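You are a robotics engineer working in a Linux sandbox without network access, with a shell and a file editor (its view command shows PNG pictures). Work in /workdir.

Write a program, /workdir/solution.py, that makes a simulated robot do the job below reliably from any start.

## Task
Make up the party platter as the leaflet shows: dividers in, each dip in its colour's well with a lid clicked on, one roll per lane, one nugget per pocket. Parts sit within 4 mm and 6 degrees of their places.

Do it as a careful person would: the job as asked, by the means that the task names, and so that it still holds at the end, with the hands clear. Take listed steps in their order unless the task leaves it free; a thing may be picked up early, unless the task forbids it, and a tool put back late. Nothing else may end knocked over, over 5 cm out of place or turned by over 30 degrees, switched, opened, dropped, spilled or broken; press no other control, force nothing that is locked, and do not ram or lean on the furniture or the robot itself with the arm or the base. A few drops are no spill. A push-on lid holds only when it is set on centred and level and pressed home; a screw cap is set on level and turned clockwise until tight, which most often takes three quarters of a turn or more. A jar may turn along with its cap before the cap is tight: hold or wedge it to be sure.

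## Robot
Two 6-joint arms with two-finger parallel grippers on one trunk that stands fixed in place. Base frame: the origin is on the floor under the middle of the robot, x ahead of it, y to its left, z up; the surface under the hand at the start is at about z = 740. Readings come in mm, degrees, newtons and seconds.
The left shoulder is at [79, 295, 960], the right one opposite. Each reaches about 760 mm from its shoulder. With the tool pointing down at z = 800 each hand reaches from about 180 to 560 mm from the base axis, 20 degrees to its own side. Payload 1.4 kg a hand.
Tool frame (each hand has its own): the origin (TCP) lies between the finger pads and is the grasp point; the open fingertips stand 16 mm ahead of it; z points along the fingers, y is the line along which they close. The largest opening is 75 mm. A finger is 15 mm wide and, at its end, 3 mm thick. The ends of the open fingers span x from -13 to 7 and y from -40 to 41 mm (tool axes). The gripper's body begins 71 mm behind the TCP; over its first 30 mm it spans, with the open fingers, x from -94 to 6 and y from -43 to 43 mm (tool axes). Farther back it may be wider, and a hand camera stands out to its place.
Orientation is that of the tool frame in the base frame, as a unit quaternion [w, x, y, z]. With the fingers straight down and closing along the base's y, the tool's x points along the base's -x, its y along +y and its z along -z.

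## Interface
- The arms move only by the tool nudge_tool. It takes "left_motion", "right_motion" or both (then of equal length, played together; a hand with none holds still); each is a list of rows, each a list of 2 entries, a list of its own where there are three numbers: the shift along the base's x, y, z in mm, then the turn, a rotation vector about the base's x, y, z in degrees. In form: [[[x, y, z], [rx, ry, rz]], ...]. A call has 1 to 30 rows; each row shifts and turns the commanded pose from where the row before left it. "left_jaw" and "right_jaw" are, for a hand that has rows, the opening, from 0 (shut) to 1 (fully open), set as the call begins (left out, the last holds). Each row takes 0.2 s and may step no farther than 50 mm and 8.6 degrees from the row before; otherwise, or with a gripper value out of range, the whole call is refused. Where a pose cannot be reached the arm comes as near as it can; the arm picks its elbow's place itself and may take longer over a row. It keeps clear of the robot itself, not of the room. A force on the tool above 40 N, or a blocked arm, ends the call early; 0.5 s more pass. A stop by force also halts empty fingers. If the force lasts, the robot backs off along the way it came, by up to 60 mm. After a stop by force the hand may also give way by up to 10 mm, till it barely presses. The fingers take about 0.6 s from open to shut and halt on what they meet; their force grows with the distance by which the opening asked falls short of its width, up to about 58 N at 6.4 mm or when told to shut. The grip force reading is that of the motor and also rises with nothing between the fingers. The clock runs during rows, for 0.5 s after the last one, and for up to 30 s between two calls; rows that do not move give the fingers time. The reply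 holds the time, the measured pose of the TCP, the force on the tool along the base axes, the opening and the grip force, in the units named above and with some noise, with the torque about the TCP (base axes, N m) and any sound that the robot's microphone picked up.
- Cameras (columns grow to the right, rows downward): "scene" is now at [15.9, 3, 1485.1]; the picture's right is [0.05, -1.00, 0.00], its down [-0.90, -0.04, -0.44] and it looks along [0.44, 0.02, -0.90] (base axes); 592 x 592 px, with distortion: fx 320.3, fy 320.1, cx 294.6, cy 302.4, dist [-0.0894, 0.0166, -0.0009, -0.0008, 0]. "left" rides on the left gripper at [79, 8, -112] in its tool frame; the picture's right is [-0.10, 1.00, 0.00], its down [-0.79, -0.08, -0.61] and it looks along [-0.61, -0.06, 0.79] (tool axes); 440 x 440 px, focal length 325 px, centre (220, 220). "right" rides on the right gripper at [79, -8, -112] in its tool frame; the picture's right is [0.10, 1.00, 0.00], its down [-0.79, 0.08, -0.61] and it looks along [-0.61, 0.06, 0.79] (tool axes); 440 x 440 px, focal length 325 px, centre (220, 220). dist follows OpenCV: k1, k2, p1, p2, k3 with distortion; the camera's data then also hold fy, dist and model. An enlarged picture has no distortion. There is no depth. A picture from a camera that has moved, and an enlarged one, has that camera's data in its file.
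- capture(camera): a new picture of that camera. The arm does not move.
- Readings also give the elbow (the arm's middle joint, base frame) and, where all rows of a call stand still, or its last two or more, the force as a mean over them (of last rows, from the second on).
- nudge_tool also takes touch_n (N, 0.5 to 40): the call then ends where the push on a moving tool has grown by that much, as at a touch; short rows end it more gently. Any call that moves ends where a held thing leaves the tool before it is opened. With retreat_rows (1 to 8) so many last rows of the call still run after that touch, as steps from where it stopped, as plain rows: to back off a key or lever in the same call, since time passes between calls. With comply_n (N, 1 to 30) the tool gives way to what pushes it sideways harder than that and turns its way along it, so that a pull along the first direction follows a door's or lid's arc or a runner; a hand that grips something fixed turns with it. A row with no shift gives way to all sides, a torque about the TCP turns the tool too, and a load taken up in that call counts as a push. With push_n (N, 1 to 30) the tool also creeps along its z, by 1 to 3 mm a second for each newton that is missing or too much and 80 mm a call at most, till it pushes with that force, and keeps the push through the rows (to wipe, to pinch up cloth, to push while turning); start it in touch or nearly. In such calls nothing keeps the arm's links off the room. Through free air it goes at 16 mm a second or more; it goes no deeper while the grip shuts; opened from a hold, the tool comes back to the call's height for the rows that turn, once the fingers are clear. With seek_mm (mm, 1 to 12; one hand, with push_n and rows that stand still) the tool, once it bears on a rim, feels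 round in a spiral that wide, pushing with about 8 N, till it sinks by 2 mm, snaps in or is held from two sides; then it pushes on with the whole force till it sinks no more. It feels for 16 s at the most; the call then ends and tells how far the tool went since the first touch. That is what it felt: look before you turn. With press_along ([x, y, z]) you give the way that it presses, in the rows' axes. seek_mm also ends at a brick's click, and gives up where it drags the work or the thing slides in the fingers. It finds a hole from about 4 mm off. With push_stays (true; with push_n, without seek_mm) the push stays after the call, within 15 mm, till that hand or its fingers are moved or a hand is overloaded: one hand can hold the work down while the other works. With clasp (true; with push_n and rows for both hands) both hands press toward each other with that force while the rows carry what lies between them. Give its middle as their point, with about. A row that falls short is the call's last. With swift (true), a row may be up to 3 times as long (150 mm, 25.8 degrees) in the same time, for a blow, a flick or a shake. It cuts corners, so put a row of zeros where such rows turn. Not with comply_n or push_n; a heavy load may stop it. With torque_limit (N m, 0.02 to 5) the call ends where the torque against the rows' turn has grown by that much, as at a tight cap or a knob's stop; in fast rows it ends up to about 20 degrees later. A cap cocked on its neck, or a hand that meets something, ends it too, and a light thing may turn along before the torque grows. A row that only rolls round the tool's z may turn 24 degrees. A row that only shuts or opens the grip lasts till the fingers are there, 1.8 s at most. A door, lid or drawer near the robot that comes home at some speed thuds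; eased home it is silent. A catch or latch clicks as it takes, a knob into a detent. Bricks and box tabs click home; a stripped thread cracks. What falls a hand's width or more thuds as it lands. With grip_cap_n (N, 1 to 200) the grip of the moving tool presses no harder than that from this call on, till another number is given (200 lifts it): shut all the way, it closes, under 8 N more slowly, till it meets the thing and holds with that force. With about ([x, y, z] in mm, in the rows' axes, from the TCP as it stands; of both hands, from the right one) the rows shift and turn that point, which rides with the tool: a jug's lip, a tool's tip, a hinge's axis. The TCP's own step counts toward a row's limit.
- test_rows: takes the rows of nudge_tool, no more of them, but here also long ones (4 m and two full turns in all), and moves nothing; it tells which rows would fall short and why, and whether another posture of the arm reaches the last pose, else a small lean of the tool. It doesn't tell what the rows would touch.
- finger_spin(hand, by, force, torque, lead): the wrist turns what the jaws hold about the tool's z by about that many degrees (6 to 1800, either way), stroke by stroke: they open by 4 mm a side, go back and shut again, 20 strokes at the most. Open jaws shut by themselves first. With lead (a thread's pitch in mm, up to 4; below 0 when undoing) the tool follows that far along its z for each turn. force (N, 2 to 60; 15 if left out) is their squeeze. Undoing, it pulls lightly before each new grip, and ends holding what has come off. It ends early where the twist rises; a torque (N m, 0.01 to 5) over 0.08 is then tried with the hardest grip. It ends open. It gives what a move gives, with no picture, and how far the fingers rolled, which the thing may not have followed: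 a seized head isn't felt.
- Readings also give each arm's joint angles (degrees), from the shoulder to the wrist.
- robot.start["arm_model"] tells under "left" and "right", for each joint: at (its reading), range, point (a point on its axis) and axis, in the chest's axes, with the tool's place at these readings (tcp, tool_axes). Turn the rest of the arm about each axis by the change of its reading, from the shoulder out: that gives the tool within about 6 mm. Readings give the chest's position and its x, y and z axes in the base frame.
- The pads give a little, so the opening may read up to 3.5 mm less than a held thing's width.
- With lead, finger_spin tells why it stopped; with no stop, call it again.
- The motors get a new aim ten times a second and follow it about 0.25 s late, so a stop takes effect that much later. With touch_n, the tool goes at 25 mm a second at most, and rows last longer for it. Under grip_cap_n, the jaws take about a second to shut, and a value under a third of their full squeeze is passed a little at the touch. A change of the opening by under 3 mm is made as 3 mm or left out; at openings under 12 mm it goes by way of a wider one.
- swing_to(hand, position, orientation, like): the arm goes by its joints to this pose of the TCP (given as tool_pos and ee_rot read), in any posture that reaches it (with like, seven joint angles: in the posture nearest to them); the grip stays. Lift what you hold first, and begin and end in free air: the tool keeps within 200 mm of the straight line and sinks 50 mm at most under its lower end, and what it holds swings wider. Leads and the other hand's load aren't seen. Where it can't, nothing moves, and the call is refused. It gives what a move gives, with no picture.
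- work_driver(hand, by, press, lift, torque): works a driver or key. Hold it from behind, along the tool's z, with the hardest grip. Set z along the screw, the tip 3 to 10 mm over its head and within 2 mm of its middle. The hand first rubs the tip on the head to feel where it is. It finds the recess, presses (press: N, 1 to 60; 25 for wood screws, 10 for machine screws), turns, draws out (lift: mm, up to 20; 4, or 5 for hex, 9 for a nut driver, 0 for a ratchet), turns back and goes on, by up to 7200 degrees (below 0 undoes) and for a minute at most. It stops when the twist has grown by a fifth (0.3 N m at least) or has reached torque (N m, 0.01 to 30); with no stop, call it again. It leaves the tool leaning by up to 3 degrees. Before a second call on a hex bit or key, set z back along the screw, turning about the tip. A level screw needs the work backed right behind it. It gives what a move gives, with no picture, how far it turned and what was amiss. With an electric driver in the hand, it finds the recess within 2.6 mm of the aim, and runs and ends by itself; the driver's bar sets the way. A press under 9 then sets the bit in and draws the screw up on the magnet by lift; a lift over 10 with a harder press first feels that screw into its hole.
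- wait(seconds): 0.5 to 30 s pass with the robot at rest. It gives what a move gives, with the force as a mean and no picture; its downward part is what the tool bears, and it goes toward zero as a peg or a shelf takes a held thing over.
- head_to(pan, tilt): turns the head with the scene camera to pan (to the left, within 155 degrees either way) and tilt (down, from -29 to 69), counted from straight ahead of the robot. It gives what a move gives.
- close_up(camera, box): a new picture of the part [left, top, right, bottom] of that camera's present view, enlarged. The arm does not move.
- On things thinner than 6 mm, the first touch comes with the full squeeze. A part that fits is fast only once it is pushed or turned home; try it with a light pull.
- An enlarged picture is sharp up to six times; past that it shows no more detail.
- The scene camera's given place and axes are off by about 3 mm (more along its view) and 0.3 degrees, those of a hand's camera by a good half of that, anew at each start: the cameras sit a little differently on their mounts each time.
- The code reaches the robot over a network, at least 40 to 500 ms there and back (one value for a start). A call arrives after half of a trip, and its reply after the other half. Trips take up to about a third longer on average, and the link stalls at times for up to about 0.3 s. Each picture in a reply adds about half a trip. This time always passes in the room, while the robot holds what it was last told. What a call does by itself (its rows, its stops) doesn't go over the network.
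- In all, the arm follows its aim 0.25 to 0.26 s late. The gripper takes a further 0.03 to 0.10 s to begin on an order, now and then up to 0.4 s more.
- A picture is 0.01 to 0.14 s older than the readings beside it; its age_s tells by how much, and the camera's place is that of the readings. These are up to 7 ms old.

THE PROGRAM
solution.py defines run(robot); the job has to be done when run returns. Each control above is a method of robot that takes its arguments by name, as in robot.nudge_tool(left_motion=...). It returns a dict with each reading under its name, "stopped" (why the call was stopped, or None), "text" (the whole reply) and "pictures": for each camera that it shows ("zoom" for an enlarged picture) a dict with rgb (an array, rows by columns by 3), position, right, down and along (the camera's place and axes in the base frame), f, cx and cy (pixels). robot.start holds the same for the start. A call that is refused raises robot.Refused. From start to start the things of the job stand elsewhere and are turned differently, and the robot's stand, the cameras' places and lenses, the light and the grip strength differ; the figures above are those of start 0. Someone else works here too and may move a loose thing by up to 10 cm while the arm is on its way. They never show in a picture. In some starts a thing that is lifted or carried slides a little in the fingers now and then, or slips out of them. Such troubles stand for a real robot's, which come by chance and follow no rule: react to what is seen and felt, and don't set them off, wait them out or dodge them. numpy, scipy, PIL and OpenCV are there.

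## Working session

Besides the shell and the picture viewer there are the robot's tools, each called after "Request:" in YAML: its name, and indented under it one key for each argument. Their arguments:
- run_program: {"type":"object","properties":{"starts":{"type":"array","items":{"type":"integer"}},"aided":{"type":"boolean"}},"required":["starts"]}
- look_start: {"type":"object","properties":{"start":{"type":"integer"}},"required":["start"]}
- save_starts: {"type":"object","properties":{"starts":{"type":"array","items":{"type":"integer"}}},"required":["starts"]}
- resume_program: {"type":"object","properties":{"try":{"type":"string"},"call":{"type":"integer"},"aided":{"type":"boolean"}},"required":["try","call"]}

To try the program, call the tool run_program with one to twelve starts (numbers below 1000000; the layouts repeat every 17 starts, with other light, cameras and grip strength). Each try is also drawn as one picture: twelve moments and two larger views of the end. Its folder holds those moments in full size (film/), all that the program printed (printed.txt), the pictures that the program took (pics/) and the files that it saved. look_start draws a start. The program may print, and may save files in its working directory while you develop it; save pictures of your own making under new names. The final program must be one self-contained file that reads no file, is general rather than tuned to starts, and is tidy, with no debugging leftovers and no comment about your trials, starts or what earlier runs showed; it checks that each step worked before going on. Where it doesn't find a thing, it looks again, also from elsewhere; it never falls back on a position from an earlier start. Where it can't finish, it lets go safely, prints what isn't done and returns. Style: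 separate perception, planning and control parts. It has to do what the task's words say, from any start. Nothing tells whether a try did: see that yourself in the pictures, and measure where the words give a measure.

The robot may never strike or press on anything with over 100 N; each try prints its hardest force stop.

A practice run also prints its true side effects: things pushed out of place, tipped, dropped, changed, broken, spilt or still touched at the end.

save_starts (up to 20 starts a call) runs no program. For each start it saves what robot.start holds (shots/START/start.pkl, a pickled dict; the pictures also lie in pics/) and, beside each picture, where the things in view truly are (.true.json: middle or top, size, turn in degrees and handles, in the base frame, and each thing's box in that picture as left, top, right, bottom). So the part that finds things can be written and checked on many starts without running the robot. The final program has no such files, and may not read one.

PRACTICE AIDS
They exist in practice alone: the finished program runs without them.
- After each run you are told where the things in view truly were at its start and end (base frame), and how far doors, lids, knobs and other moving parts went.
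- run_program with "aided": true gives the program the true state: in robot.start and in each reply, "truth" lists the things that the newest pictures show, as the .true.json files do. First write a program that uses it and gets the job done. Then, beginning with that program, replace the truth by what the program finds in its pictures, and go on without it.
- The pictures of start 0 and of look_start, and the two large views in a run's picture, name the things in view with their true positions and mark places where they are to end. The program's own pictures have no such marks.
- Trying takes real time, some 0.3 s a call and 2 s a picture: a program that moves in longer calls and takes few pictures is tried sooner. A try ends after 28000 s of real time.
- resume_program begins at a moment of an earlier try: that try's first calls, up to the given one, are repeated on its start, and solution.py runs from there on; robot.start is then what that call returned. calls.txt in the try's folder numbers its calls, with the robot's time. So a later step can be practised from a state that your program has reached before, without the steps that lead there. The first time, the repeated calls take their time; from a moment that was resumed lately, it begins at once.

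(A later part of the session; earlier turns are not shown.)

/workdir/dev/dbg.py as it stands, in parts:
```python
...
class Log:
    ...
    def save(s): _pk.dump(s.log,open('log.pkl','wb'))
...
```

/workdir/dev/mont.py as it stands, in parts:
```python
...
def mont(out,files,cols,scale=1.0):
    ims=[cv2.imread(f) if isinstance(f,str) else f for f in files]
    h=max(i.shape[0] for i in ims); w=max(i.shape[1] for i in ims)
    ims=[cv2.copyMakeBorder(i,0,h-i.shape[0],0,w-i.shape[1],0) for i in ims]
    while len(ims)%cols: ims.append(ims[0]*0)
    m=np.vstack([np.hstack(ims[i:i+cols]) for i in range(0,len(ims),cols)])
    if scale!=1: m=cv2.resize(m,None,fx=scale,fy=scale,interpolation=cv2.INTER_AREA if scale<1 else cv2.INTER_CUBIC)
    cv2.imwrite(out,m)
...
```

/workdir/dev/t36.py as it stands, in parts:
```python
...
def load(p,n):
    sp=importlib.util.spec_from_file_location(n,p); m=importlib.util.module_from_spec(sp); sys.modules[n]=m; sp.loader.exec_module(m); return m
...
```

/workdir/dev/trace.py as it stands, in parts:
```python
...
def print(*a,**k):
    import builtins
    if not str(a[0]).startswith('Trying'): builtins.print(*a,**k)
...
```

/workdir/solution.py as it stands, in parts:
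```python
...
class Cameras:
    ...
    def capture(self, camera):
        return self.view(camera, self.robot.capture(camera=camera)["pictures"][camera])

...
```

View /workdir/runs/053_start1010/film.png

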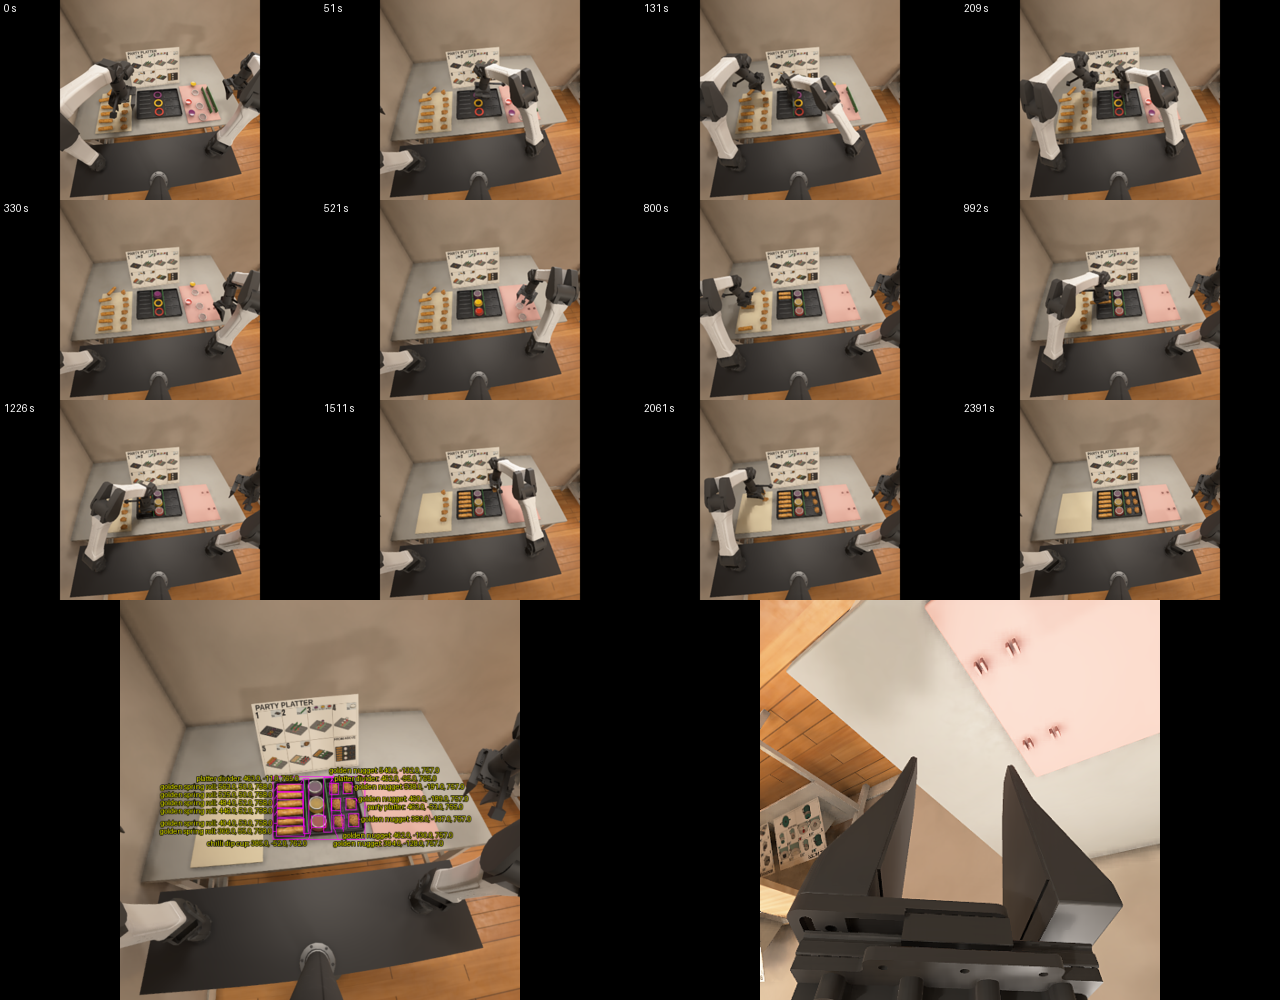

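```bash
cd /workdir/runs/053_start1010; awk '$2>900 && $2<1480 && $4!="nudge_tool"{printf "%s:%s:%s ",$1,$2,substr($4,1,3)}' calls.txt; echo; ls pics | grep png | sed -n 70,135p | tr '\n' ' '; cat /workdir/mont.py
```

```text
409:913.7:cap 423:941.0:cap 433:958.6:cap 435:965.2:cap 448:994.9:cap 459:1013.7:cap 461:1019.9:cap 474:1048.6:clo 475:1048.8:clo 476:1049.1:clo 478:1056.1:cap 491:1084.6:clo 492:1084.9:clo 493:1085.1:clo 495:1092.1:cap 508:1120.9:clo 509:1121.1:clo 510:1121.4:clo 512:1128.3:cap 525:1156.7:clo 526:1157.0:clo 527:1157.2:clo 529:1164.1:cap 542:1192.1:cap 552:1210.8:cap 554:1214.1:cap 567:1243.7:clo 568:1244.0:clo 569:1244.2:clo 571:1251.9:cap 586:1286.6:cap 598:1307.9:cap 602:1323.7:cap 616:1351.4:cap 627:1372.0:cap 630:1380.6:clo 631:1380.8:clo 632:1381.1:clo 635:1395.0:cap 646:1420.7:cap 656:1438.6:cap 658:1443.2:cap 669:1464.0:cap 
182_right.png 185_right.png 187_right.png 189_right.png 201_right.png 212_right.png 215_right.png 228_right.png 238_right.png 241_zoom.png 242_zoom.png 243_zoom.png 245_right.png 256_right.png 266_right.png 283_right.png 293_right.png 303_right.png 320_right.png 331_right.png 340_right.png 359_zoom.png 360_zoom.png 361_zoom.png 363_left.png 375_left.png 386_left.png 388_left.png 401_left.png 411_left.png 414_left.png 427_left.png 430_left.png 434_zoom.png 435_zoom.png 436_zoom.png 439_left.png 441_left.png 443_left.png 445_left.png 447_left.png 450_right.png 453_left.png 457_right.png 461_left.png 476_left.png 486_left.png 488_left.png 502_left.png 513_left.png 515_left.png 529_zoom.png 530_zoom.png 531_zoom.png 533_left.png 546_zoom.png 547_zoom.png 548_zoom.png 550_left.png 564_zoom.png 565_zoom.png 566_zoom.png 568_left.png 581_zoom.png 582_zoom.png 583_zoom.png import sys,cv2,numpy as np
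def mont(out,files,cols,scale=1.0):
    ims=[cv2.imread(f) if isinstance(f,str) else f for f in files]
    h=max(i.shape[0] for i in ims); w=max(i.shape[1] for i in ims)
    ims=[cv2.copyMakeBorder(i,0,h-i.shape[0],0,w-i.shape[1],0) for i in ims]
    while len(ims)%cols: ims.append(ims[0]*0)
    m=np.vstack([np.hstack(ims[i:i+cols]) for i in range(0,len(ims),cols)])
    if scale!=1: m=cv2.resize(m,None,fx=scale,fy=scale,interpolation=cv2.INTER_AREA if scale<1 else cv2.INTER_CUBIC)
    cv2.imwrite(out,m)
if __name__=='__main__':
    mont(sys.argv[1],sys.argv[4:],int(sys.argv[2]),float(sys.argv[3]))
```

```bash
cd /workdir/runs/053_start1010; python3 - <<'E'
import glob,os,sys
sys.path[:0]=['/workdir']
from mont import mont
import cv2
calls=[l.split() for l in open('calls.txt')]
pc=[(int(c[0]),float(c[1])) for c in calls if c[3] in('capture','close_up')]
ps=sorted(glob.glob('pics/*.png'),key=lambda f:int(os.path.basename(f).split('_')[0]))
ps=[p for p in ps if not os.path.basename(p).startswith('000')]
print(len(pc),len(ps))
m=dict(zip([c for c,_ in pc],ps))
print({c:m[c][5:] for c in m if 340<c<640})
ims=[]
for c in (448,459,461,474,478,495,542,554,567,571,598,630):
    im=cv2.resize(cv2.imread(m[c]),(440,440)); cv2.putText(im,str(c),(5,20),0,0.7,(255,255,255),2); ims.append(im)
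mont('/workdir/tmp/m.png',ims,4,0.8)
E
```

```text
185 185
{352: '401_left.png', 362: '411_left.png', 365: '414_left.png', 377: '427_left.png', 380: '430_left.png', 384: '434_zoom.png', 385: '435_zoom.png', 386: '436_zoom.png', 388: '439_left.png', 390: '441_left.png', 392: '443_left.png', 394: '445_left.png', 396: '447_left.png', 399: '450_right.png', 402: '453_left.png', 405: '457_right.png', 409: '461_left.png', 423: '476_left.png', 433: '486_left.png', 435: '488_left.png', 448: '502_left.png', 459: '513_left.png', 461: '515_left.png', 474: '529_zoom.png', 475: '530_zoom.png', 476: '531_zoom.png', 478: '533_left.png', 491: '546_zoom.png', 492: '547_zoom.png', 493: '548_zoom.png', 495: '550_left.png', 508: '564_zoom.png', 509: '565_zoom.png', 510: '566_zoom.png', 512: '568_left.png', 525: '581_zoom.png', 526: '582_zoom.png', 527: '583_zoom.png', 529: '586_left.png', 542: '599_left.png', 552: '609_left.png', 554: '611_left.png', 567: '625_zoom.png', 568: '626_zoom.png', 569: '627_zoom.png', 571: '629_left.png', 586: '644_left.png', 598: '657_left.png', 602: '661_right.png', 616: '675_right.png', 627: '687_right.png', 630: '690_zoom.png', 631: '691_zoom.png', 632: '692_zoom.png', 635: '695_right.png'}
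```

View /workdir/tmp/m.png

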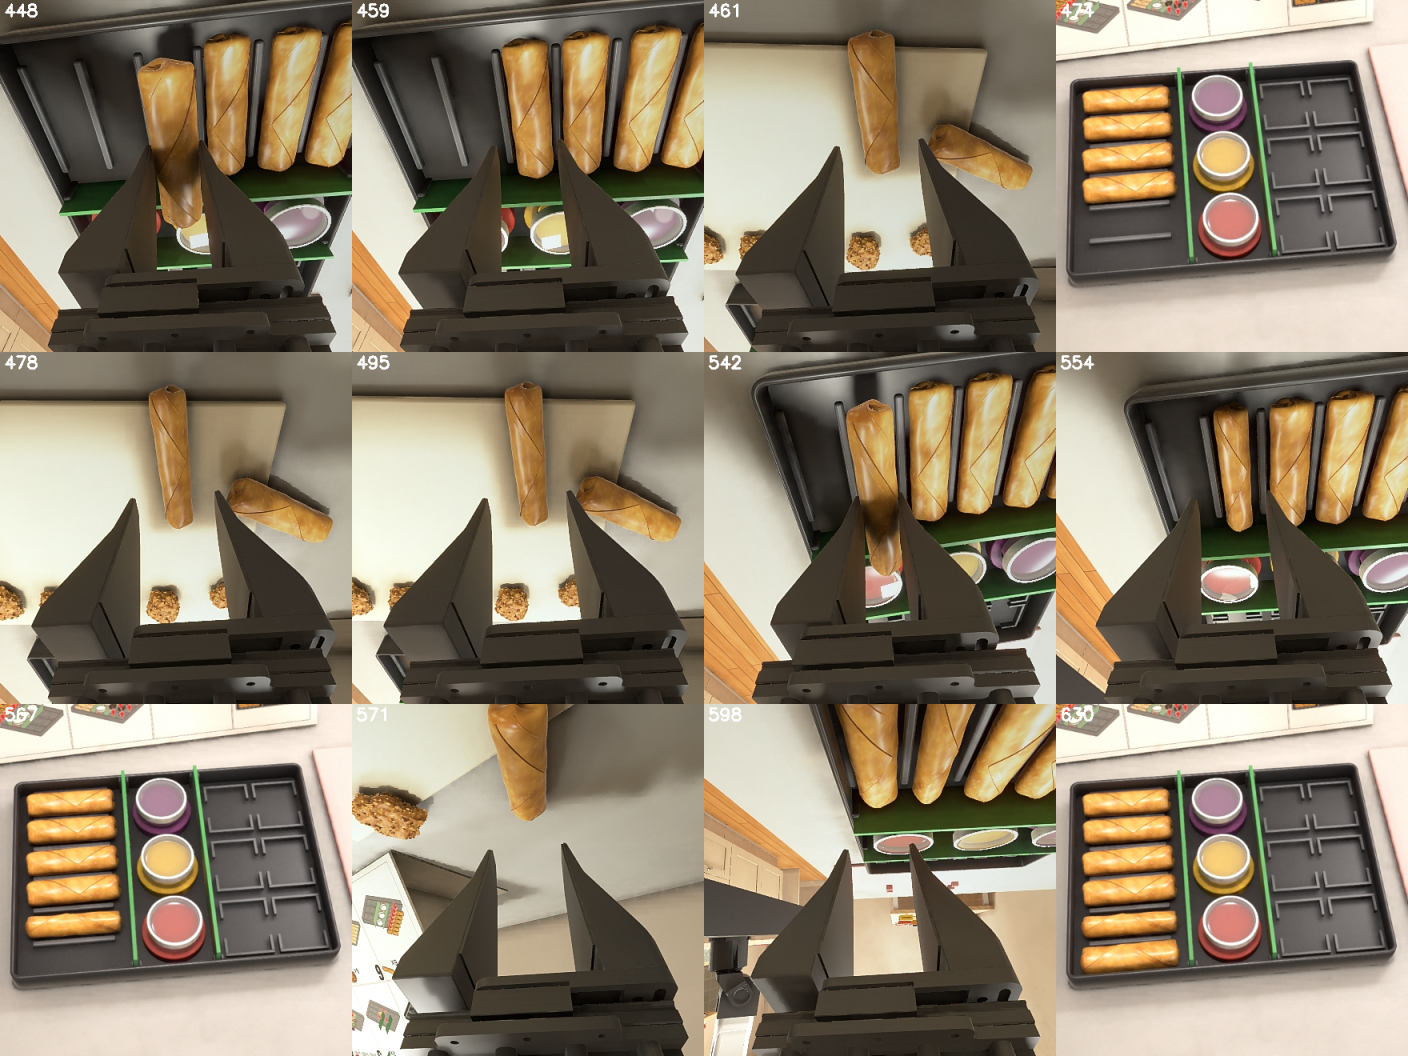

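```bash
cd /workdir; sed -n 459,494p runs/053_start1010/calls.txt | tr '\n' ';'; echo; ls dev | tr '\n' ' '
```

```text
459 1013.7 s capture;460 1019.7 s nudge_tool;461 1019.9 s capture;462 1022.1 s nudge_tool;463 1024.2 s nudge_tool;464 1025.6 s nudge_tool;465 1026.9 s nudge_tool;466 1028.9 s nudge_tool;467 1030.4 s nudge_tool;468 1032.1 s nudge_tool;469 1033.5 s nudge_tool;470 1037.5 s nudge_tool;471 1039.6 s nudge_tool;472 1042.5 s nudge_tool;473 1048.4 s nudge_tool;474 1048.6 s close_up;475 1048.8 s close_up;476 1049.1 s close_up;477 1056.0 s nudge_tool;478 1056.1 s capture;479 1058.4 s nudge_tool;480 1060.4 s nudge_tool;481 1061.9 s nudge_tool;482 1063.1 s nudge_tool;483 1065.2 s nudge_tool;484 1066.6 s nudge_tool;485 1068.1 s nudge_tool;486 1069.6 s nudge_tool;487 1073.4 s nudge_tool;488 1075.5 s nudge_tool;489 1078.5 s nudge_tool;490 1084.5 s nudge_tool;491 1084.6 s close_up;492 1084.9 s close_up;493 1085.1 s close_up;494 1091.9 s nudge_tool;
a1.py a2.py a3.py a4.py a5.py a6.py a7.py a8.py c1.py c2.py c3.py c4.py c5.py c6.py c7.py c8.py d1.py d2.py d3.py d4.py d5.py data.py dbg.py ds.py e.py e1.py e2.py e20.py e21.py e22.py e23.py e3.py e4.py ed.py f1.py f2.py f3.py f4.py f5.py f6.py f7.py f8.py g1.py g2.py h1.py h2.py h3.py h4.py h5.py kin.py l.py mk.py mont.py n1.py n10.py n2.py n3.py n4.py n5.py n6.py n7.py n8.py n9.py p1.py p2.py p3.py p4.py p5.py p6.py p7.py p8.py p9.py r.py s.sh slips.py slips2.py st.py t1.py t10.py t11.py t12.py t13.py t14.py t16.py t17.py t18.py t19.py t2.py t20.py t21.py t22.py t23.py t24.py t25.py t26.py t27.py t28.py t29.py t3.py t30.py t31.py t32.py t33.py t34.py t35.py t36.py t4.py t5.py t6.py t7.py t8.py t9.py trace.py trk.py u.sh v.py v1.py v2.py vis.py w.py w2.py x0.py x1.py x10.py x11.py x12.py x13.py x14.py x15.py x16.py x2.py x3.py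 x3a.py x3b.py x3c.py x4.py x5.py x6.py x7.py x8.py x9.py y1.py y10.py y11.py y2.py y3.py y4.py y5.py y6.py y7.py y8.py y9.py 
```

```bash
cd /workdir; cat > tmp/p1.py <<'E'
S=[[0,0,0],[0,0,0]]
def show(n,r):
    print(n,r['t'],r['left_tool_pos'],r['left_ee_rot'],r['left_contact_force'],'gap',r['left_finger_gap'],'f',r['left_finger_force'],r.get('stopped'),r.get('heard'))
def rolls(r):
    print([(t['centre'],t.get('yaw'),t.get('tilt'),t.get('size')) for t in r.get('truth',[]) if 'roll' in t['name'] and t['centre'][1]>200])
def run(robot):
    show('start',robot.start)
    rolls(robot.capture(camera='left'))
    show('shut',robot.nudge_tool(left_motion=[S]*9,left_jaw=0,grip_cap_n=2.5))
    rolls(robot.capture(camera='left'))
E
cp tmp/p1.py solution.py
```

```text
(no output)
```

Request:
resume_program:
  try: "053_start1010"
  call: 469
  aided: true

```text
start 1010: the program ran to its end; ended at 1037 s after 3 calls; force stops 0; side effects: party roll4 is still touched; picture: runs/054_start1010/film.png
truly, at the start (base frame, mm): party platter middle [463.0, -53.0, 755.0], turned -91.0 degrees; platter divider middle [445.0, -443.0, 767.0], turned -90.0 degrees; platter divider middle [445.0, -489.0, 767.0], turned -90.0 degrees; golden spring roll middle [293.0, 340.0, 760.0], turned -88.0 degrees; golden spring roll middle [351.0, 346.0, 760.0], turned -93.0 degrees; golden spring roll middle [409.0, 339.0, 760.0], turned -90.0 degrees; golden spring roll middle [467.0, 345.0, 760.0], turned -94.0 degrees; golden spring roll middle [539.0, 376.0, 760.0], turned 96.0 degrees; golden spring roll middle [626.0, 333.0, 758.0], turned 151.0 degrees; golden nugget middle [292.0, 209.0, 759.0], turned -86.0 degrees; golden nugget middle [350.0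, 217.0, 759.0], turned -97.0 degrees; golden nugget middle [408.0, 208.0, 759.0], turned 91.0 degrees; golden nugget middle [468.0, 201.0, 759.0], turned 89.0 degrees; golden nugget middle [524.0, 207.0, 759.0], turned 85.0 degrees; golden nugget middle [598.0, 230.0, 759.0], turned 11.0 degrees; chilli dip cup middle [435.0, -289.0, 764.0], turned -90.0 degrees
truly, at the end (base frame, mm): party platter middle [463.0, -53.0, 755.0], turned -91.0 degrees; platter divider middle [463.0, -11.0, 765.0], turned -91.0 degrees; platter divider middle [462.0, -95.0, 765.0], turned -91.0 degrees; golden spring roll middle [446.0, 52.0, 758.0], turned -91.0 degrees; golden spring roll middle [563.0, 50.0, 758.0], turned -92.0 degrees; golden spring roll middle [525.0, 50.0, 758.0], turned -92.0 degrees; golden spring roll middle [484.0, 52.0, 758.0], turned -90.0 degrees; golden spring roll middle [538.0, 376.0, 760.0], turned 95.0 degrees; golden spring roll middle [627.0, 333.0, 758.0], turned 151.0 degrees; golden nugget middle [292.0, 209.0, 759.0], turned -86.0 degrees; golden nugget middle [350.0, 217.0, 759.0], turned -97.0 degrees; golden nugget middle [408.0, 208.0, 759.0], turned 91.0 degrees; golden nugget middle [468.0, 201.0, 759.0], turned 89.0 degrees; golden nugget middle [524.0, 207.0, 759.0], turned 85.0 degrees; golden nugget middle [598.0, 230.0, 759.0], turned 11.0 degrees; chilli dip cup middle [385.0, -52.0, 762.0], turned -92.0 degrees
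start 1033.5 [535.1, 380.6, 769.1] [0.009, 0.648, 0.761, -0.02] [1.5, 0.4, 0.7] gap 43.7 f 0.1 None None
[([539.0, 376.0, 760.0], 96.0, 2, [101.0, 29.0, 23.0]), ([627.0, 333.0, 758.0], 151.0, 9, [101.0, 29.0, 23.0])]
shut 1037.2 [535.1, 380.7, 769.4] [0.008, 0.648, 0.761, -0.021] [1.7, -0.8, 0.7] gap 24.4 f 3.6 None None
[([538.0, 376.0, 760.0], 95.0, 2, [101.0, 29.0, 23.0]), ([627.0, 333.0, 758.0], 151.0, 9, [101.0, 29.0, 23.0])]
```

```bash
cd /workdir; cat > solution.py <<'E'
def run(robot):
    r=robot.start
    print(r['t'],r['left_tool_pos'],r['left_ee_rot'],r['left_contact_force'],'gap',r['left_finger_gap'],'f',r['left_finger_force'],r.get('stopped'),r.get('heard'))
    print(r['text'][-500:])
E
```

```text
(no output)
```

Request:
resume_program:
  try: "053_start1010"
  call: 470

```text
start 1010: the program ran to its end; ended at 1038 s after 0 calls; force stops 0; side effects: party roll4 broken; party roll4 is still touched; picture: runs/055_start1010/film.png
truly, at the start (base frame, mm): party platter middle [463.0, -53.0, 755.0], turned -91.0 degrees; platter divider middle [445.0, -443.0, 767.0], turned -90.0 degrees; platter divider middle [445.0, -489.0, 767.0], turned -90.0 degrees; golden spring roll middle [293.0, 340.0, 760.0], turned -88.0 degrees; golden spring roll middle [351.0, 346.0, 760.0], turned -93.0 degrees; golden spring roll middle [409.0, 339.0, 760.0], turned -90.0 degrees; golden spring roll middle [467.0, 345.0, 760.0], turned -94.0 degrees; golden spring roll middle [539.0, 376.0, 760.0], turned 96.0 degrees; golden spring roll middle [626.0, 333.0, 758.0], turned 151.0 degrees; golden nugget middle [292.0, 209.0, 759.0], turned -86.0 degrees; golden nugget middle [350.0, 217.0, 759.0], turned -97.0 degrees; golden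 nugget middle [408.0, 208.0, 759.0], turned 91.0 degrees; golden nugget middle [468.0, 201.0, 759.0], turned 89.0 degrees; golden nugget middle [524.0, 207.0, 759.0], turned 85.0 degrees; golden nugget middle [598.0, 230.0, 759.0], turned 11.0 degrees; chilli dip cup middle [435.0, -289.0, 764.0], turned -90.0 degrees
truly, at the end (base frame, mm): party platter middle [463.0, -53.0, 755.0], turned -91.0 degrees; platter divider middle [463.0, -11.0, 765.0], turned -91.0 degrees; platter divider middle [462.0, -95.0, 765.0], turned -91.0 degrees; golden spring roll middle [446.0, 52.0, 758.0], turned -91.0 degrees; golden spring roll middle [563.0, 50.0, 758.0], turned -92.0 degrees; golden spring roll middle [525.0, 50.0, 758.0], turned -92.0 degrees; golden spring roll middle [484.0, 52.0, 758.0], turned -90.0 degrees; golden spring roll middle [538.0, 376.0, 760.0], turned 95.0 degrees; golden spring roll middle [627.0, 333.0, 758.0], turned 151.0 degrees; golden nugget middle [292.0, 209.0, 759.0], turned -86.0 degrees; golden nugget middle [350.0, 217.0, 759.0], turned -97.0 degrees; golden nugget middle [408.0, 208.0, 759.0], turned 91.0 degrees; golden nugget middle [468.0, 201.0, 759.0], turned 89.0 degrees; golden nugget middle [524.0, 207.0, 759.0], turned 85.0 degrees; golden nugget middle [598.0, 230.0, 759.0], turned 11.0 degrees; chilli dip cup middle [385.0, -52.0, 762.0], turned -92.0 degrees
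1037.5 [534.8, 381.9, 769.4] [0.009, 0.647, 0.762, -0.02] [9.3, 1.0, 0.5] gap 17.0 f 2.2 None None
8]
right_ee_rot: [0.158, 0.322, 0.932, -0.053]
right_contact_force: [0.1, -0.6, 0.3]
right_mean force: [0.06, -0.26, 0.04]
right_ft_torque: [0.01, 0.01, 0.0]
right_finger_gap: 74.7
right_finger_force: 0.1
right_joint angles: [-38.1, -8.4, 0.0, 97.4, 71.7, 89.8, 0.0]
right_elbow: [46.0, -289.1, 1221.1]
left joints allow a turn about the tool's z of: [30.0, -210.0]
chest position: [-0.0, 0.2, 960.0]
chest axes: [[1.0, 0.0, 0.0001], [0.0, 1.0, 0.0], [-0.0001, 0.0, 1.0]]
head pan, tilt: [-6.7, 58.4]
```

```bash
cd /workdir; cp tmp/final_053.py solution.py; cd dev; ls -lt --time-style=+%d_%H:%M x*.py y*.py | awk '{printf "%s %s %s; ",$7,$6,$5}'; echo; grep -l "grip_cap_n\|shut(" x*.py y*.py | tr '\n' ' '; cat > t37.py <<'E'
import pickle,glob,numpy as np,collections
rows=[]
for d in sorted(glob.glob('/workdir/runs/0[2345]*')):
    try: L=pickle.load(open(d+'/log.pkl','rb'))
    except Exception: continue
    for i,(name,k,o) in enumerate(L):
        if name=='nudge_tool' and isinstance(o,dict) and k.get('grip_cap_n',99)<=4 and i:
            h='left' if 'left_motion' in k else 'right'
            p=next(L[j][2] for j in range(i-1,-1,-1) if isinstance(L[j][2],dict) and h+'_finger_gap' in L[j][2])
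            rows.append((int(d[14:17]),int(d.split('start')[1]),i,k['grip_cap_n'],p[h+'_finger_gap'],o[h+'_finger_gap'],o[h+'_finger_force'],o['t']-p['t']))
R=np.array(rows); np.save('/workdir/tmp/shuts.npy',R)
for run in np.unique(R[:,0]):
    for cap in np.unique(R[R[:,0]==run,3]):
        r=R[(R[:,0]==run)&(R[:,3]==cap)]
        print(int(run),cap,len(r),'gap<21.5:',int(((r[:,5]<21.5)).sum()),'start gaps',collections.Counter(r[:,4].round().astype(int)).most_common(3),'f pct',np.percentile(r[:,6],[5,25,50,75,95,100]).round(1))
E
python3 t37.py
```

```text
x16.py 25_03:53 271; x15.py 25_03:33 476; x14.py 25_03:16 1029; x13.py 25_03:06 117; x12.py 25_02:32 432; x11.py 25_01:25 1204; y11.py 25_00:02 672; y10.py 25_00:02 419; y9.py 25_00:01 1194; x10.py 24_23:41 1617; y8.py 24_23:36 1303; y7.py 24_23:33 878; y6.py 24_23:29 1187; y5.py 24_23:27 1295; y4.py 24_23:27 687; y3.py 24_23:23 1389; x9.py 24_23:02 821; x6.py 24_23:02 761; y1.py 24_23:02 2088; y2.py 24_23:01 1088; x8.py 24_22:58 756; x7.py 24_22:02 1404; x5.py 24_21:57 731; x3c.py 24_21:56 1330; x3b.py 24_21:55 1305; x4.py 24_21:47 1847; x3a.py 24_21:45 1023; x3.py 24_21:09 1410; x2.py 24_21:01 1707; x1.py 24_20:53 1568; x0.py 24_14:06 2897; 
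x1.py x2.py x3.py x4.py x6.py x9.py y3.py Traceback (most recent call last):
  File "/workdir/dev/t37.py", line 10, in <module>
    rows.append((int(d[14:17]),int(d.split('start')[1]),i,k['grip_cap_n'],p[h+'_finger_gap'],o[h+'_finger_gap'],o[h+'_finger_force'],o['t']-p['t']))
                               ~~~^^^^^^^^^^^^^^^^^^^^^
ValueError: invalid literal for int() with base 10: 'b'
```

```bash
cd /workdir/dev; sed -i "s/int(d.split('start')\[1\])/int(d.split('start')[1].rstrip('abcdefgh'))/; s/int(d.split('start')\[1\].rstrip('abcdefgh'))/int(''.join(c for c in d.split('start')[1] if c.isdigit()) or 0)/" t37.py; python3 t37.py; cat x4.py; cat x6.py; cat x9.py
```

```text
23 4.0 12 gap<21.5: 0 start gaps [(np.int64(42), 4), (np.int64(33), 3), (np.int64(37), 3)] f pct [2.8 4.4 5.2 5.9 7.1 7.2]
24 4.0 38 gap<21.5: 0 start gaps [(np.int64(43), 23), (np.int64(33), 7), (np.int64(34), 4)] f pct [2.6 3.2 5.8 6.5 7.3 7.6]
25 4.0 50 gap<21.5: 0 start gaps [(np.int64(43), 45), (np.int64(44), 2), (np.int64(32), 1)] f pct [2.6 3.2 5.  6.2 6.7 7.4]
26 4.0 61 gap<21.5: 1 start gaps [(np.int64(43), 49), (np.int64(42), 4), (np.int64(33), 3)] f pct [2.7 3.1 4.9 6.1 7.1 7.6]
27 4.0 78 gap<21.5: 1 start gaps [(np.int64(43), 55), (np.int64(42), 6), (np.int64(37), 6)] f pct [2.9 4.6 5.7 6.4 7.1 7.5]
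28 4.0 110 gap<21.5: 3 start gaps [(np.int64(43), 77), (np.int64(42), 8), (np.int64(44), 8)] f pct [0.  2.6 4.  6.2 7.1 7.9]
33 1.6 49 gap<21.5: 0 start gaps [(np.int64(44), 36), (np.int64(38), 6), (np.int64(35), 5)] f pct [1.1 1.7 2.  3.3 4.  4.1]
34 1.6 94 gap<21.5: 4 start gaps [(np.int64(44), 61), (np.int64(35), 19), (np.int64(38), 6)] f pct [ 1.   1.6  2.   3.3  4.  17.4]
35 2.5 66 gap<21.5: 4 start gaps [(np.int64(44), 57), (np.int64(35), 5), (np.int64(43), 3)] f pct [1.6 2.1 2.7 4.8 5.6 6.4]
36 2.5 12 gap<21.5: 0 start gaps [(np.int64(44), 8), (np.int64(38), 3), (np.int64(35), 1)] f pct [1.3 1.6 2.2 4.4 5.4 5.5]
37 2.5 9 gap<21.5: 0 start gaps [(np.int64(38), 7), (np.int64(35), 1), (np.int64(44), 1)] f pct [1.5 1.8 2.  4.8 5.2 5.4]
38 2.5 76 gap<21.5: 0 start gaps [(np.int64(44), 68), (np.int64(35), 6), (np.int64(38), 1)] f pct [1.6 2.  2.6 5.1 6.  6.6]
39 2.5 68 gap<21.5: 0 start gaps [(np.int64(44), 65), (np.int64(35), 2), (np.int64(34), 1)] f pct [1.5 2.  2.3 5.  6.2 7. ]
44 2.5 64 gap<21.5: 1 start gaps [(np.int64(44), 58), (np.int64(35), 4), (np.int64(34), 1)] f pct [1.6 1.9 2.4 4.9 5.9 6.7]
48 2.5 46 gap<21.5: 0 start gaps [(np.int64(44), 38), (np.int64(43), 3), (np.int64(38), 2)] f pct [1.5 1.9 2.4 4.8 6.1 6.7]
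48 2.8 26 gap<21.5: 0 start gaps [(np.int64(44), 24), (np.int64(34), 1), (np.int64(38), 1)] f pct [1.7 2.  2.2 3.1 5.7 6.1]
48 3.1 18 gap<21.5: 0 start gaps [(np.int64(44), 16), (np.int64(35), 1), (np.int64(38), 1)] f pct [1.7 2.4 3.  5.3 6.3 7. ]
49 2.5 28 gap<21.5: 0 start gaps [(np.int64(44), 21), (np.int64(38), 3), (np.int64(35), 3)] f pct [1.6 1.9 2.6 4.  5.5 6.6]
50 2.5 152 gap<21.5: 60 start gaps [(np.int64(44), 145), (np.int64(37), 2), (np.int64(35), 2)] f pct [1.5 2.2 3.5 5.1 6.2 7.1]
51 2.5 60 gap<21.5: 0 start gaps [(np.int64(44), 52), (np.int64(38), 3), (np.int64(35), 2)] f pct [1.6 2.1 3.3 4.7 6.2 6.4]
52 2.5 60 gap<21.5: 0 start gaps [(np.int64(44), 50), (np.int64(35), 4), (np.int64(43), 3)] f pct [1.6 1.9 2.7 5.1 5.8 6.4]
def run(robot):
    job=Job(robot); job.get_ready(); T=job.table; H=job.hands
    used=[]; rng=np.random.default_rng(2); arm=job.arms['left']; sg=[1]
    def go(rows,gap,moving=False,**k):
        if gap is not None: k[arm.hand+'_jaw']=gap/75
        t=arm.reply['t']; sg[0]*=-1
        arm.call([[[0,0,0],[0,0,0.06*sg[0]]]]*rows if moving else [arm.STILL]*rows,**k)
        return '%.1f:%.1f/%.1f%s'%(arm.reply['t']-t,arm.gap,arm.reply[arm.hand+'_finger_force'],'!' if arm.reply['stopped'] else '')
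    for cap in (1,4,7,200):
        for n in (1,2,3):
            go(4,75,grip_cap_n=200); say('free',cap,n,go(n,0,True,grip_cap_n=cap),go(1,None,True),go(1,None,True),go(1,None,True))
    for k in range(5):
        P=Planner(T)
        ms=[m for m in (P.direct(p,p.pose,p.pose,9) for p in T.parts_of(ROLL) if p not in used) if m]
        if not ms: continue
        m=min(ms,key=lambda m:m.cost); used.append(m.part); arm=job.arms[m.hand]; part=m.part
        try:
            H.approach(m); Planner(T).still_possible(m)
            tool,tips=part.pose@m.grip,[[0,0,FINGER_TIP]]
            arm.set_gap(m.pick_gap)
            arm.come_down(tool,way_out(tool),part.corners[:,2].max()-apply(tool,tips)[0,2],tips,2)
            out=[]
            if k<3:
                a=(26.6,26.1,25.6)[k]
                for rep in range(70):
                    go(2,rng.uniform(31,40),grip_cap_n=200); out.append(go(6,a).split(':')[1])
                say('pos',a,' '.join(out))
            else:
                for rep in range(15):
                    go(2,36,grip_cap_n=200)
                    say('course',k,go(1+rep%3,(24.5,0)[k-3],True,grip_cap_n=(200,2)[k-3]),go(1,None,True),go(1,None,True),go(1,None,True))
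            go(5,m.pick_gap)
            arm.back_off(hovering(tool,part.corners[:,2].min()))
        except Setback as e: say('setback',e)
import glob,sys,re,pickle,numpy as np,collections,cv2
pts=[]
for run in sys.argv[1:]:
  for d in sorted(glob.glob('/workdir/runs/%s*'%run)):
    L=pickle.load(open(d+'/log.pkl','rb')); last={}
    for name,k,o in L:
        if not isinstance(o,dict): continue
        if name=='nudge_tool' and k.get('grip_cap_n') in (4,1.6,2.5):
            h='left' if 'left_motion' in k else 'right'
            pts.append((last[h],o[h+'_finger_gap'],o[h+'_finger_force']))
        for h in('left','right'):
            if h+'_finger_gap' in o: last[h]=o[h+'_finger_gap']
P=np.array(pts); print(len(P))
for s in np.unique(P[:,0].round(1)):
    Q=P[P[:,0].round(1)==s]; print(s,len(Q),np.sort(Q[:,1]).tolist() if len(Q)<25 else np.percentile(Q[:,1],range(0,101,10)).round(1))
import glob,sys,pickle,numpy as np
for run in sys.argv[1:]:
  for d in sorted(glob.glob('/workdir/runs/%s*'%run)):
    L=pickle.load(open(d+'/log.pkl','rb')); last={}; t=0; out=[]
    for i,(name,k,o) in enumerate(L):
        if not isinstance(o,dict): continue
        if name=='nudge_tool' and k.get('grip_cap_n') in (4,1.6,2.5):
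            h='left' if 'left_motion' in k else 'right'
            nxt=[x[2] for x in L[i+1:i+9] if isinstance(x[2],dict) and x[0]=='nudge_tool' and h+'_jaw' not in x[1]][:3]
            out.append('%.1fs %.0f>%.1f/%.1f>%s'%(o['t']-t,last[h],o[h+'_finger_gap'],o[h+'_finger_force'],','.join('%.1f'%x[h+'_finger_gap'] for x in nxt)))
        t=o.get('t',t)
        for h in('left','right'):
            if h+'_finger_gap' in o: last[h]=o[h+'_finger_gap']
    print(d[-7:],' | '.join(out))
```

```bash
cd /workdir/runs; ls | sed 's/_start.*//' | uniq -c | awk '{printf "%s:%s ",$2,$1}'; echo; for d in 029_* 030_* 031_* 032_*; do echo "== $d $(wc -l < $d/out.txt)"; done | head -30 | tr '\n' ' '; echo; grep -h "^.*pos 2" 03[012]_*/out.txt 029_*/out.txt | cut -c1-420 | head -12; cat ../dev/x3.py
```

```text
002:1 003:1 004:1 005:1 006:2 007:12 008:3 009:1 010:1 011:1 012:1 013:1 014:1 015:1 016:1 017:2 018:1 019:1 020:1 021:1 022:4 023:1 024:4 025:8 026:9 027:10 028:8 029:4 030:3 031:5 032:2 033:6 034:10 035:10 036:6 037:8 038:11 039:12 040:6 041:6 042:1 043:1 044:9 045:1 046:3 047:5 048:7 049:4 050:6 051:9 052:9 053:10 054:1 055:1 
== 029_start24 7 == 029_start35 7 == 029_start36 7 == 029_start44 7 == 030_start24 8 == 030_start35 8 == 030_start44 8 == 031_start24 674 == 031_start35 533 == 031_start36 553 == 031_start44 655 == 031_start50 840 == 032_start24 45 == 032_start35 45 
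pos 26.6 25.2/2.9 26.5/0.9 26.5/0.7! 26.5/0.0 26.5/0.0 26.5/0.0 26.5/0.0 26.5/0.0 26.5/0.1 26.5/0.1 26.5/0.1 26.5/0.1 26.5/0.1 26.5/0.1 26.5/0.0 26.5/0.0 26.5/0.0 26.5/0.1 26.5/0.0 26.5/0.0 26.5/0.0 26.5/0.0 26.5/0.1 26.5/0.0 26.5/0.1 26.5/0.1 26.5/0.1 26.5/0.0 26.5/0.1 26.5/0.1 26.5/0.1 26.5/0.0 26.5/0.1 26.5/0.1 26.5/0.1 26.5/0.0 26.5/0.1 26.5/0.2 26.5/0.1 26.5/0.1 26.5/0.0 26.5/0.0 26.5/0.0 26.5/0.1 26.5/0.1 26.5/
pos 26.1 24.8/3.0 26.2/2.0! 25.5/2.0! 25.8/0.0 25.8/0.1 25.8/0.0 25.8/0.0 25.8/0.0 25.8/0.0 25.8/0.1 25.8/0.1 25.8/0.0 25.8/0.1 25.8/0.0 25.8/0.0 25.8/0.0 25.8/0.0 25.8/0.1 25.8/0.1 25.8/0.0 25.8/0.0 25.8/0.0 25.8/0.0 25.8/0.0 25.8/0.1 25.8/0.1 25.8/0.1 25.8/0.1 25.8/0.1 25.8/0.1 25.8/0.1 25.8/0.1 25.8/0.1 25.8/0.1 25.8/0.0 25.8/0.1 25.8/0.1 25.8/0.0 25.8/0.0 25.8/0.0 25.8/0.0 25.8/0.0 25.8/0.0 25.8/0.0 25.8/0.1 25.8
pos 25.6 24.5/3.3! 25.5/0.0! 25.5/0.1 25.5/0.0 25.5/0.1 25.5/0.3 25.5/0.1 25.5/0.1 25.5/0.0 25.5/0.1 25.5/0.1 25.5/0.2 25.5/0.0 25.5/0.1 25.5/0.0 25.5/0.0 25.5/0.1 25.5/0.1 25.5/0.1 25.5/0.0 25.5/0.2 25.5/0.1 25.5/0.0 25.5/0.1 25.5/0.0 25.5/0.1 25.5/0.0 25.5/0.0 25.5/0.1 25.5/0.1 25.5/0.0 25.5/0.0 25.5/0.1 25.5/0.2 25.5/0.1 25.5/0.0 25.5/0.1 25.5/0.0 25.5/0.1 25.5/0.1 25.5/0.0 25.5/0.1 25.5/0.0 25.5/0.1 25.5/0.0 25.5
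pos 26.6 27.0/0.9! 27.0/0.8 25.5/2.3! 27.0/1.4! 27.0/0.1 27.0/0.0 27.0/0.1 27.0/0.0 27.0/0.1 27.0/0.1 27.0/0.1 27.0/0.1 27.0/0.2 27.0/0.0 27.0/0.0 27.0/0.0 27.0/0.0 27.0/0.1 27.0/0.0 27.0/0.0 27.0/0.0 27.0/0.0 27.0/0.1 27.0/0.1 27.0/0.0 27.0/0.1 27.0/0.0 27.0/0.0 27.0/0.1 27.0/0.1 27.0/0.1 27.0/0.0 27.0/0.0 27.0/0.0 27.0/0.1 27.0/0.0 27.0/0.0 27.0/0.1 27.0/0.0 27.0/0.0 27.0/0.0 27.0/0.1 27.0/0.0 27.0/0.1 27.0/0.1 27.
pos 26.1 26.2/1.5 25.1/2.7! 26.2/1.3 25.1/2.4! 24.7/2.9! 25.8/2.2! 26.2/1.7 24.7/3.1! 25.1/3.1! 26.2/2.0 25.1/2.7! 26.2/1.3! 25.8/0.2 25.8/0.0 25.8/0.1 25.8/0.0 25.8/0.1 25.8/0.2 25.8/0.0 25.8/0.0 25.8/0.1 25.8/0.1 25.8/0.2 25.8/0.0 25.8/0.1 25.8/0.0 25.8/0.0 25.8/0.1 25.8/0.0 25.8/0.0 25.8/0.1 25.8/0.1 25.8/0.0 25.8/0.1 25.8/0.0 25.8/0.2 25.8/0.0 25.8/0.0 25.8/0.0 25.8/0.1 25.8/0.0 25.8/0.1 25.8/0.0 25.8/0.2 25.8/0.
pos 25.6 24.3/3.6! 25.8/1.8 23.9/4.4! 25.5/2.6! 25.8/2.0 24.3/3.6! 25.8/1.9! 23.9/4.3! 25.5/2.1! 25.8/1.9 25.1/2.8! 24.3/3.8 25.8/1.9 23.9/4.0! 25.5/2.1! 25.8/2.3 25.1/3.0! 25.1/3.4! 25.1/3.2! 25.5/2.0! 25.8/2.0 25.1/2.8! 24.7/3.2! 25.8/1.8 25.1/2.7! 25.5/2.8! 25.8/1.6 24.7/3.3! 25.8/0.0! 25.8/0.0 25.8/0.1 25.8/0.1 25.8/0.1 25.8/0.2 25.8/0.0 25.8/0.0 25.8/0.1 25.8/0.0 25.8/0.0 25.8/0.0 25.8/0.0 25.8/0.0 25.8/0.1 25.8
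roll pos 24.5 left 30.4/0.1>24.0/4.8! 29.9/0.0>24.0/4.5! 29.9/0.1>24.0/4.4! 29.9/0.1>25.7/1.4 29.6/0.1>22.8/6.6 29.8/0.0>23.1/5.3! 30.1/0.1>24.7/2.8! 29.6/0.1>24.0/4.2! 29.9/0.0>23.0/6.9 29.9/0.0>24.1/3.7! 30.1/0.0>23.1/5.6 30.1/0.0>23.0/6.7
roll pos 24.5 left 30.0/0.1>24.7/3.3! 29.6/0.0>23.2/5.9! 30.4/0.0>24.7/3.6 29.6/0.1>23.6/5.2! 30.4/0.0>25.1/3.3 30.0/0.0>24.3/4.4! 30.4/0.1>24.7/3.3 29.6/0.0>23.6/5.0! 29.6/0.0>23.6/5.4! 29.6/0.0>23.2/6.0! 30.4/0.0>24.7/3.2 29.6/0.1>23.9/4.0!
roll pos 24.5 left 30.4/0.0>23.4/5.2! 30.4/0.0>23.7/4.4! 29.8/0.1>23.0/5.6! 30.1/0.0>24.6/2.9! 29.4/0.1>23.0/5.3! 30.4/0.1>25.0/2.5 29.8/0.0>22.7/6.2 29.8/0.1>23.0/5.2! 30.1/0.1>23.0/6.1! 30.1/0.1>23.0/6.1! 30.1/0.2>24.3/4.0! 30.1/0.0>24.6/3.3
roll pos 24.5 left 30.3/0.0>24.6/3.7 29.7/0.0>23.4/5.3! 30.3/0.1>24.9/2.8 30.0/0.1>24.0/4.4! 30.0/0.1>24.6/3.5! 29.7/0.0>23.4/5.3! 30.3/0.1>24.9/3.0 30.0/0.2>23.7/4.6! 29.7/0.0>23.7/5.1! 29.7/0.1>23.7/5.2! 29.7/0.0>23.4/5.9! 30.3/0.0>24.9/3.0
def run(robot):
    job=Job(robot); job.get_ready(); T=job.table; H=job.hands
    ways=[(1,),(2,),(4,),(1,3),(1.5,)]; used=[]; rng=np.random.default_rng(1)
    for _ in range(6):
        P=Planner(T)
        ms=[m for m in (P.direct(p,p.pose,p.pose,9) for p in T.parts_of(ROLL) if p not in used) if m]
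        if not ms: continue
        m=min(ms,key=lambda m:m.cost); used.append(m.part); arm=job.arms[m.hand]; part=m.part
        try:
            H.approach(m); Planner(T).still_possible(m)
            tool,tips=part.pose@m.grip,[[0,0,FINGER_TIP]]
            arm.set_gap(m.pick_gap)
            arm.come_down(tool,way_out(tool),part.corners[:,2].max()-apply(tool,tips)[0,2],tips,2)
            def go(rows,gap,**k):
                if gap is not None: k[arm.hand+'_jaw']=gap/75
                arm.call([arm.STILL]*rows,**k)
                return arm.gap,arm.reply[arm.hand+'_finger_force'],int(bool(arm.reply['stopped']))
            for rep in range(150):
                w=ways[rng.integers(len(ways))]; g=arm.gap
                r=[go(8 if i==0 else 5,0,grip_cap_n=c) for i,c in enumerate(w)]
                say('R',len(used),rep,'>'.join(map(str,w)),g,*[v for x in r for v in x])
                if r[-1][0]<14: break
                go(2,rng.uniform(32,40))
            go(5,m.pick_gap)
            arm.back_off(hovering(tool,part.corners[:,2].min()))
        except Setback as e: say('setback',e)
```

```bash
cd /workdir; cat > tmp/hd.py <<'E'
import time
S=[[0,0,0],[0,0,0]]
def show(n,r):
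    print(n,r['t'],r['left_tool_pos'],r['left_contact_force'],'gap',r['left_finger_gap'],'f',r['left_finger_force'],r.get('stopped'),r.get('heard'))
E
cat tmp/hd.py - > solution.py <<'E'
def run(robot):
    show('shut',robot.nudge_tool(left_motion=[S]*9,left_jaw=0.0,grip_cap_n=2.5))
E
grep -n "ways" dev/x1.py dev/x2.py | cut -c1-400; grep -h "^R " runs/031_*/out.txt | awk '{k=$4; n[k]++; if ($6<21.5 && p[$2,FILENAME]>=21.5) b[k]++; p[$2,FILENAME]=$6} END{for(k in n) print k,n[k],b[k]}'; head -5 runs/031_start24/out.txt; head -12 runs/032_start24/out.txt | cut -c1-200
```

```text
1.5 734 34
1>3 593 10
1 659 14
2 639 27
4 627 60
R 1 0 4 43.0 25.0 2.5 0
R 1 1 4 40.0 24.8 3.4 0
R 1 2 1.5 32.8 26.2 1.1 0
R 1 3 1.5 34.2 24.1 4.2 0
R 1 4 2 35.0 25.7 2.1 0
free 1 1 0.8:64.9/0.1 0.8:53.0/0.1 0.8:41.0/0.0 0.7:29.2/0.2
free 1 2 1.0:62.7/0.0 0.8:52.9/0.0 0.8:40.8/0.1 0.8:28.7/0.1
free 1 3 1.2:59.7/0.1 0.9:46.6/0.1 0.8:34.7/0.0 0.8:22.6/0.0
free 4 1 1.4:57.0/0.0 0.8:45.1/0.1 0.8:33.0/0.0 0.8:21.1/0.2
free 4 2 1.1:61.9/0.1 1.2:43.7/0.0 0.8:31.6/0.0 0.8:19.7/0.1
free 4 3 1.3:57.0/0.0 0.7:45.1/0.1 0.8:35.4/0.1 0.8:23.3/0.0
free 7 1 1.3:56.8/0.0 0.7:44.9/0.3 0.8:33.3/0.0 0.9:20.7/0.1
free 7 2 0.9:62.4/0.1 0.8:50.3/0.0 0.8:41.0/0.0 0.9:25.8/0.1
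free 7 3 1.1:60.2/0.2 0.8:49.0/0.0 0.8:38.9/0.1 0.9:24.0/0.1
free 200 1 1.3:0.0/44.7 0.7:0.0/44.1 0.8:0.0/44.6 0.8:0.0/44.2
free 200 2 1.5:0.0/44.4 0.7:0.0/44.7 0.8:0.0/44.6 0.8:0.0/44.3
free 200 3 1.2:0.0/44.3 0.7:0.0/44.3 0.8:0.0/44.8 0.8:0.0/44.4
```

Request:
resume_program:
  try: "053_start1010"
  call: 469

```text
start 1010: the program ran to its end; ended at 1038 s after 1 calls; force stops 0; side effects: party roll4 broken; party roll4 is still touched; picture: runs/056_start1010/film.png
truly, at the start (base frame, mm): party platter middle [463.0, -53.0, 755.0], turned -91.0 degrees; platter divider middle [445.0, -443.0, 767.0], turned -90.0 degrees; platter divider middle [445.0, -489.0, 767.0], turned -90.0 degrees; golden spring roll middle [293.0, 340.0, 760.0], turned -88.0 degrees; golden spring roll middle [351.0, 346.0, 760.0], turned -93.0 degrees; golden spring roll middle [409.0, 339.0, 760.0], turned -90.0 degrees; golden spring roll middle [467.0, 345.0, 760.0], turned -94.0 degrees; golden spring roll middle [539.0, 376.0, 760.0], turned 96.0 degrees; golden spring roll middle [626.0, 333.0, 758.0], turned 151.0 degrees; golden nugget middle [292.0, 209.0, 759.0], turned -86.0 degrees; golden nugget middle [350.0, 217.0, 759.0], turned -97.0 degrees; golden nugget middle [408.0, 208.0, 759.0], turned 91.0 degrees; golden nugget middle [468.0, 201.0, 759.0], turned 89.0 degrees; golden nugget middle [524.0, 207.0, 759.0], turned 85.0 degrees; golden nugget middle [598.0, 230.0, 759.0], turned 11.0 degrees; chilli dip cup middle [435.0, -289.0, 764.0], turned -90.0 degrees
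truly, at the end (base frame, mm): party platter middle [463.0, -53.0, 755.0], turned -91.0 degrees; platter divider middle [463.0, -11.0, 765.0], turned -91.0 degrees; platter divider middle [462.0, -95.0, 765.0], turned -91.0 degrees; golden spring roll middle [446.0, 52.0, 758.0], turned -91.0 degrees; golden spring roll middle [563.0, 50.0, 758.0], turned -92.0 degrees; golden spring roll middle [525.0, 50.0, 758.0], turned -92.0 degrees; golden spring roll middle [484.0, 52.0, 758.0], turned -90.0 degrees; golden spring roll middle [538.0, 376.0, 760.0], turned 95.0 degrees; golden spring roll middle [627.0, 333.0, 758.0], turned 151.0 degrees; golden nugget middle [292.0, 209.0, 759.0], turned -86.0 degrees; golden nugget middle [350.0, 217.0, 759.0], turned -97.0 degrees; golden nugget middle [408.0, 208.0, 759.0], turned 91.0 degrees; golden nugget middle [468.0, 201.0, 759.0], turned 89.0 degrees; golden nugget middle [524.0, 207.0, 759.0], turned 85.0 degrees; golden nugget middle [598.0, 230.0, 759.0], turned 11.0 degrees; chilli dip cup middle [385.0, -52.0, 762.0], turned -92.0 degrees
shut 1037.7 [535.1, 380.0, 768.9] [-4.6, -1.0, 1.5] gap 17.8 f 6.2 None None
```

```bash
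cd /workdir; cat tmp/hd.py - > solution.py <<'E'
def course(robot,r,n,t0):
    out=[r]
    for i in range(n):
        try: out.append(robot.test_rows(left_motion=[S]) if MODE else robot.capture(camera='right'))
        except Exception as e: print(e); break
    print(' '.join('%.1f:%.1f/%.1f'%(o['t']-t0,o['left_finger_gap'],o['left_finger_force']) if 'left_finger_gap' in o else str(list(o)) for o in out))
    return out[-1]
MODE=0
def run(robot):
    t=robot.start['t']
    for k in range(6):
        r=robot.nudge_tool(left_motion=[[[0,0,0],[0,0,0.06*(-1)**k]]],left_jaw=0.0,grip_cap_n=2.5)
        course(robot,r,12,t)
        t=robot.nudge_tool(left_motion=[S]*4,left_jaw=44/75)['t']
E
```

```text
(no output)
```

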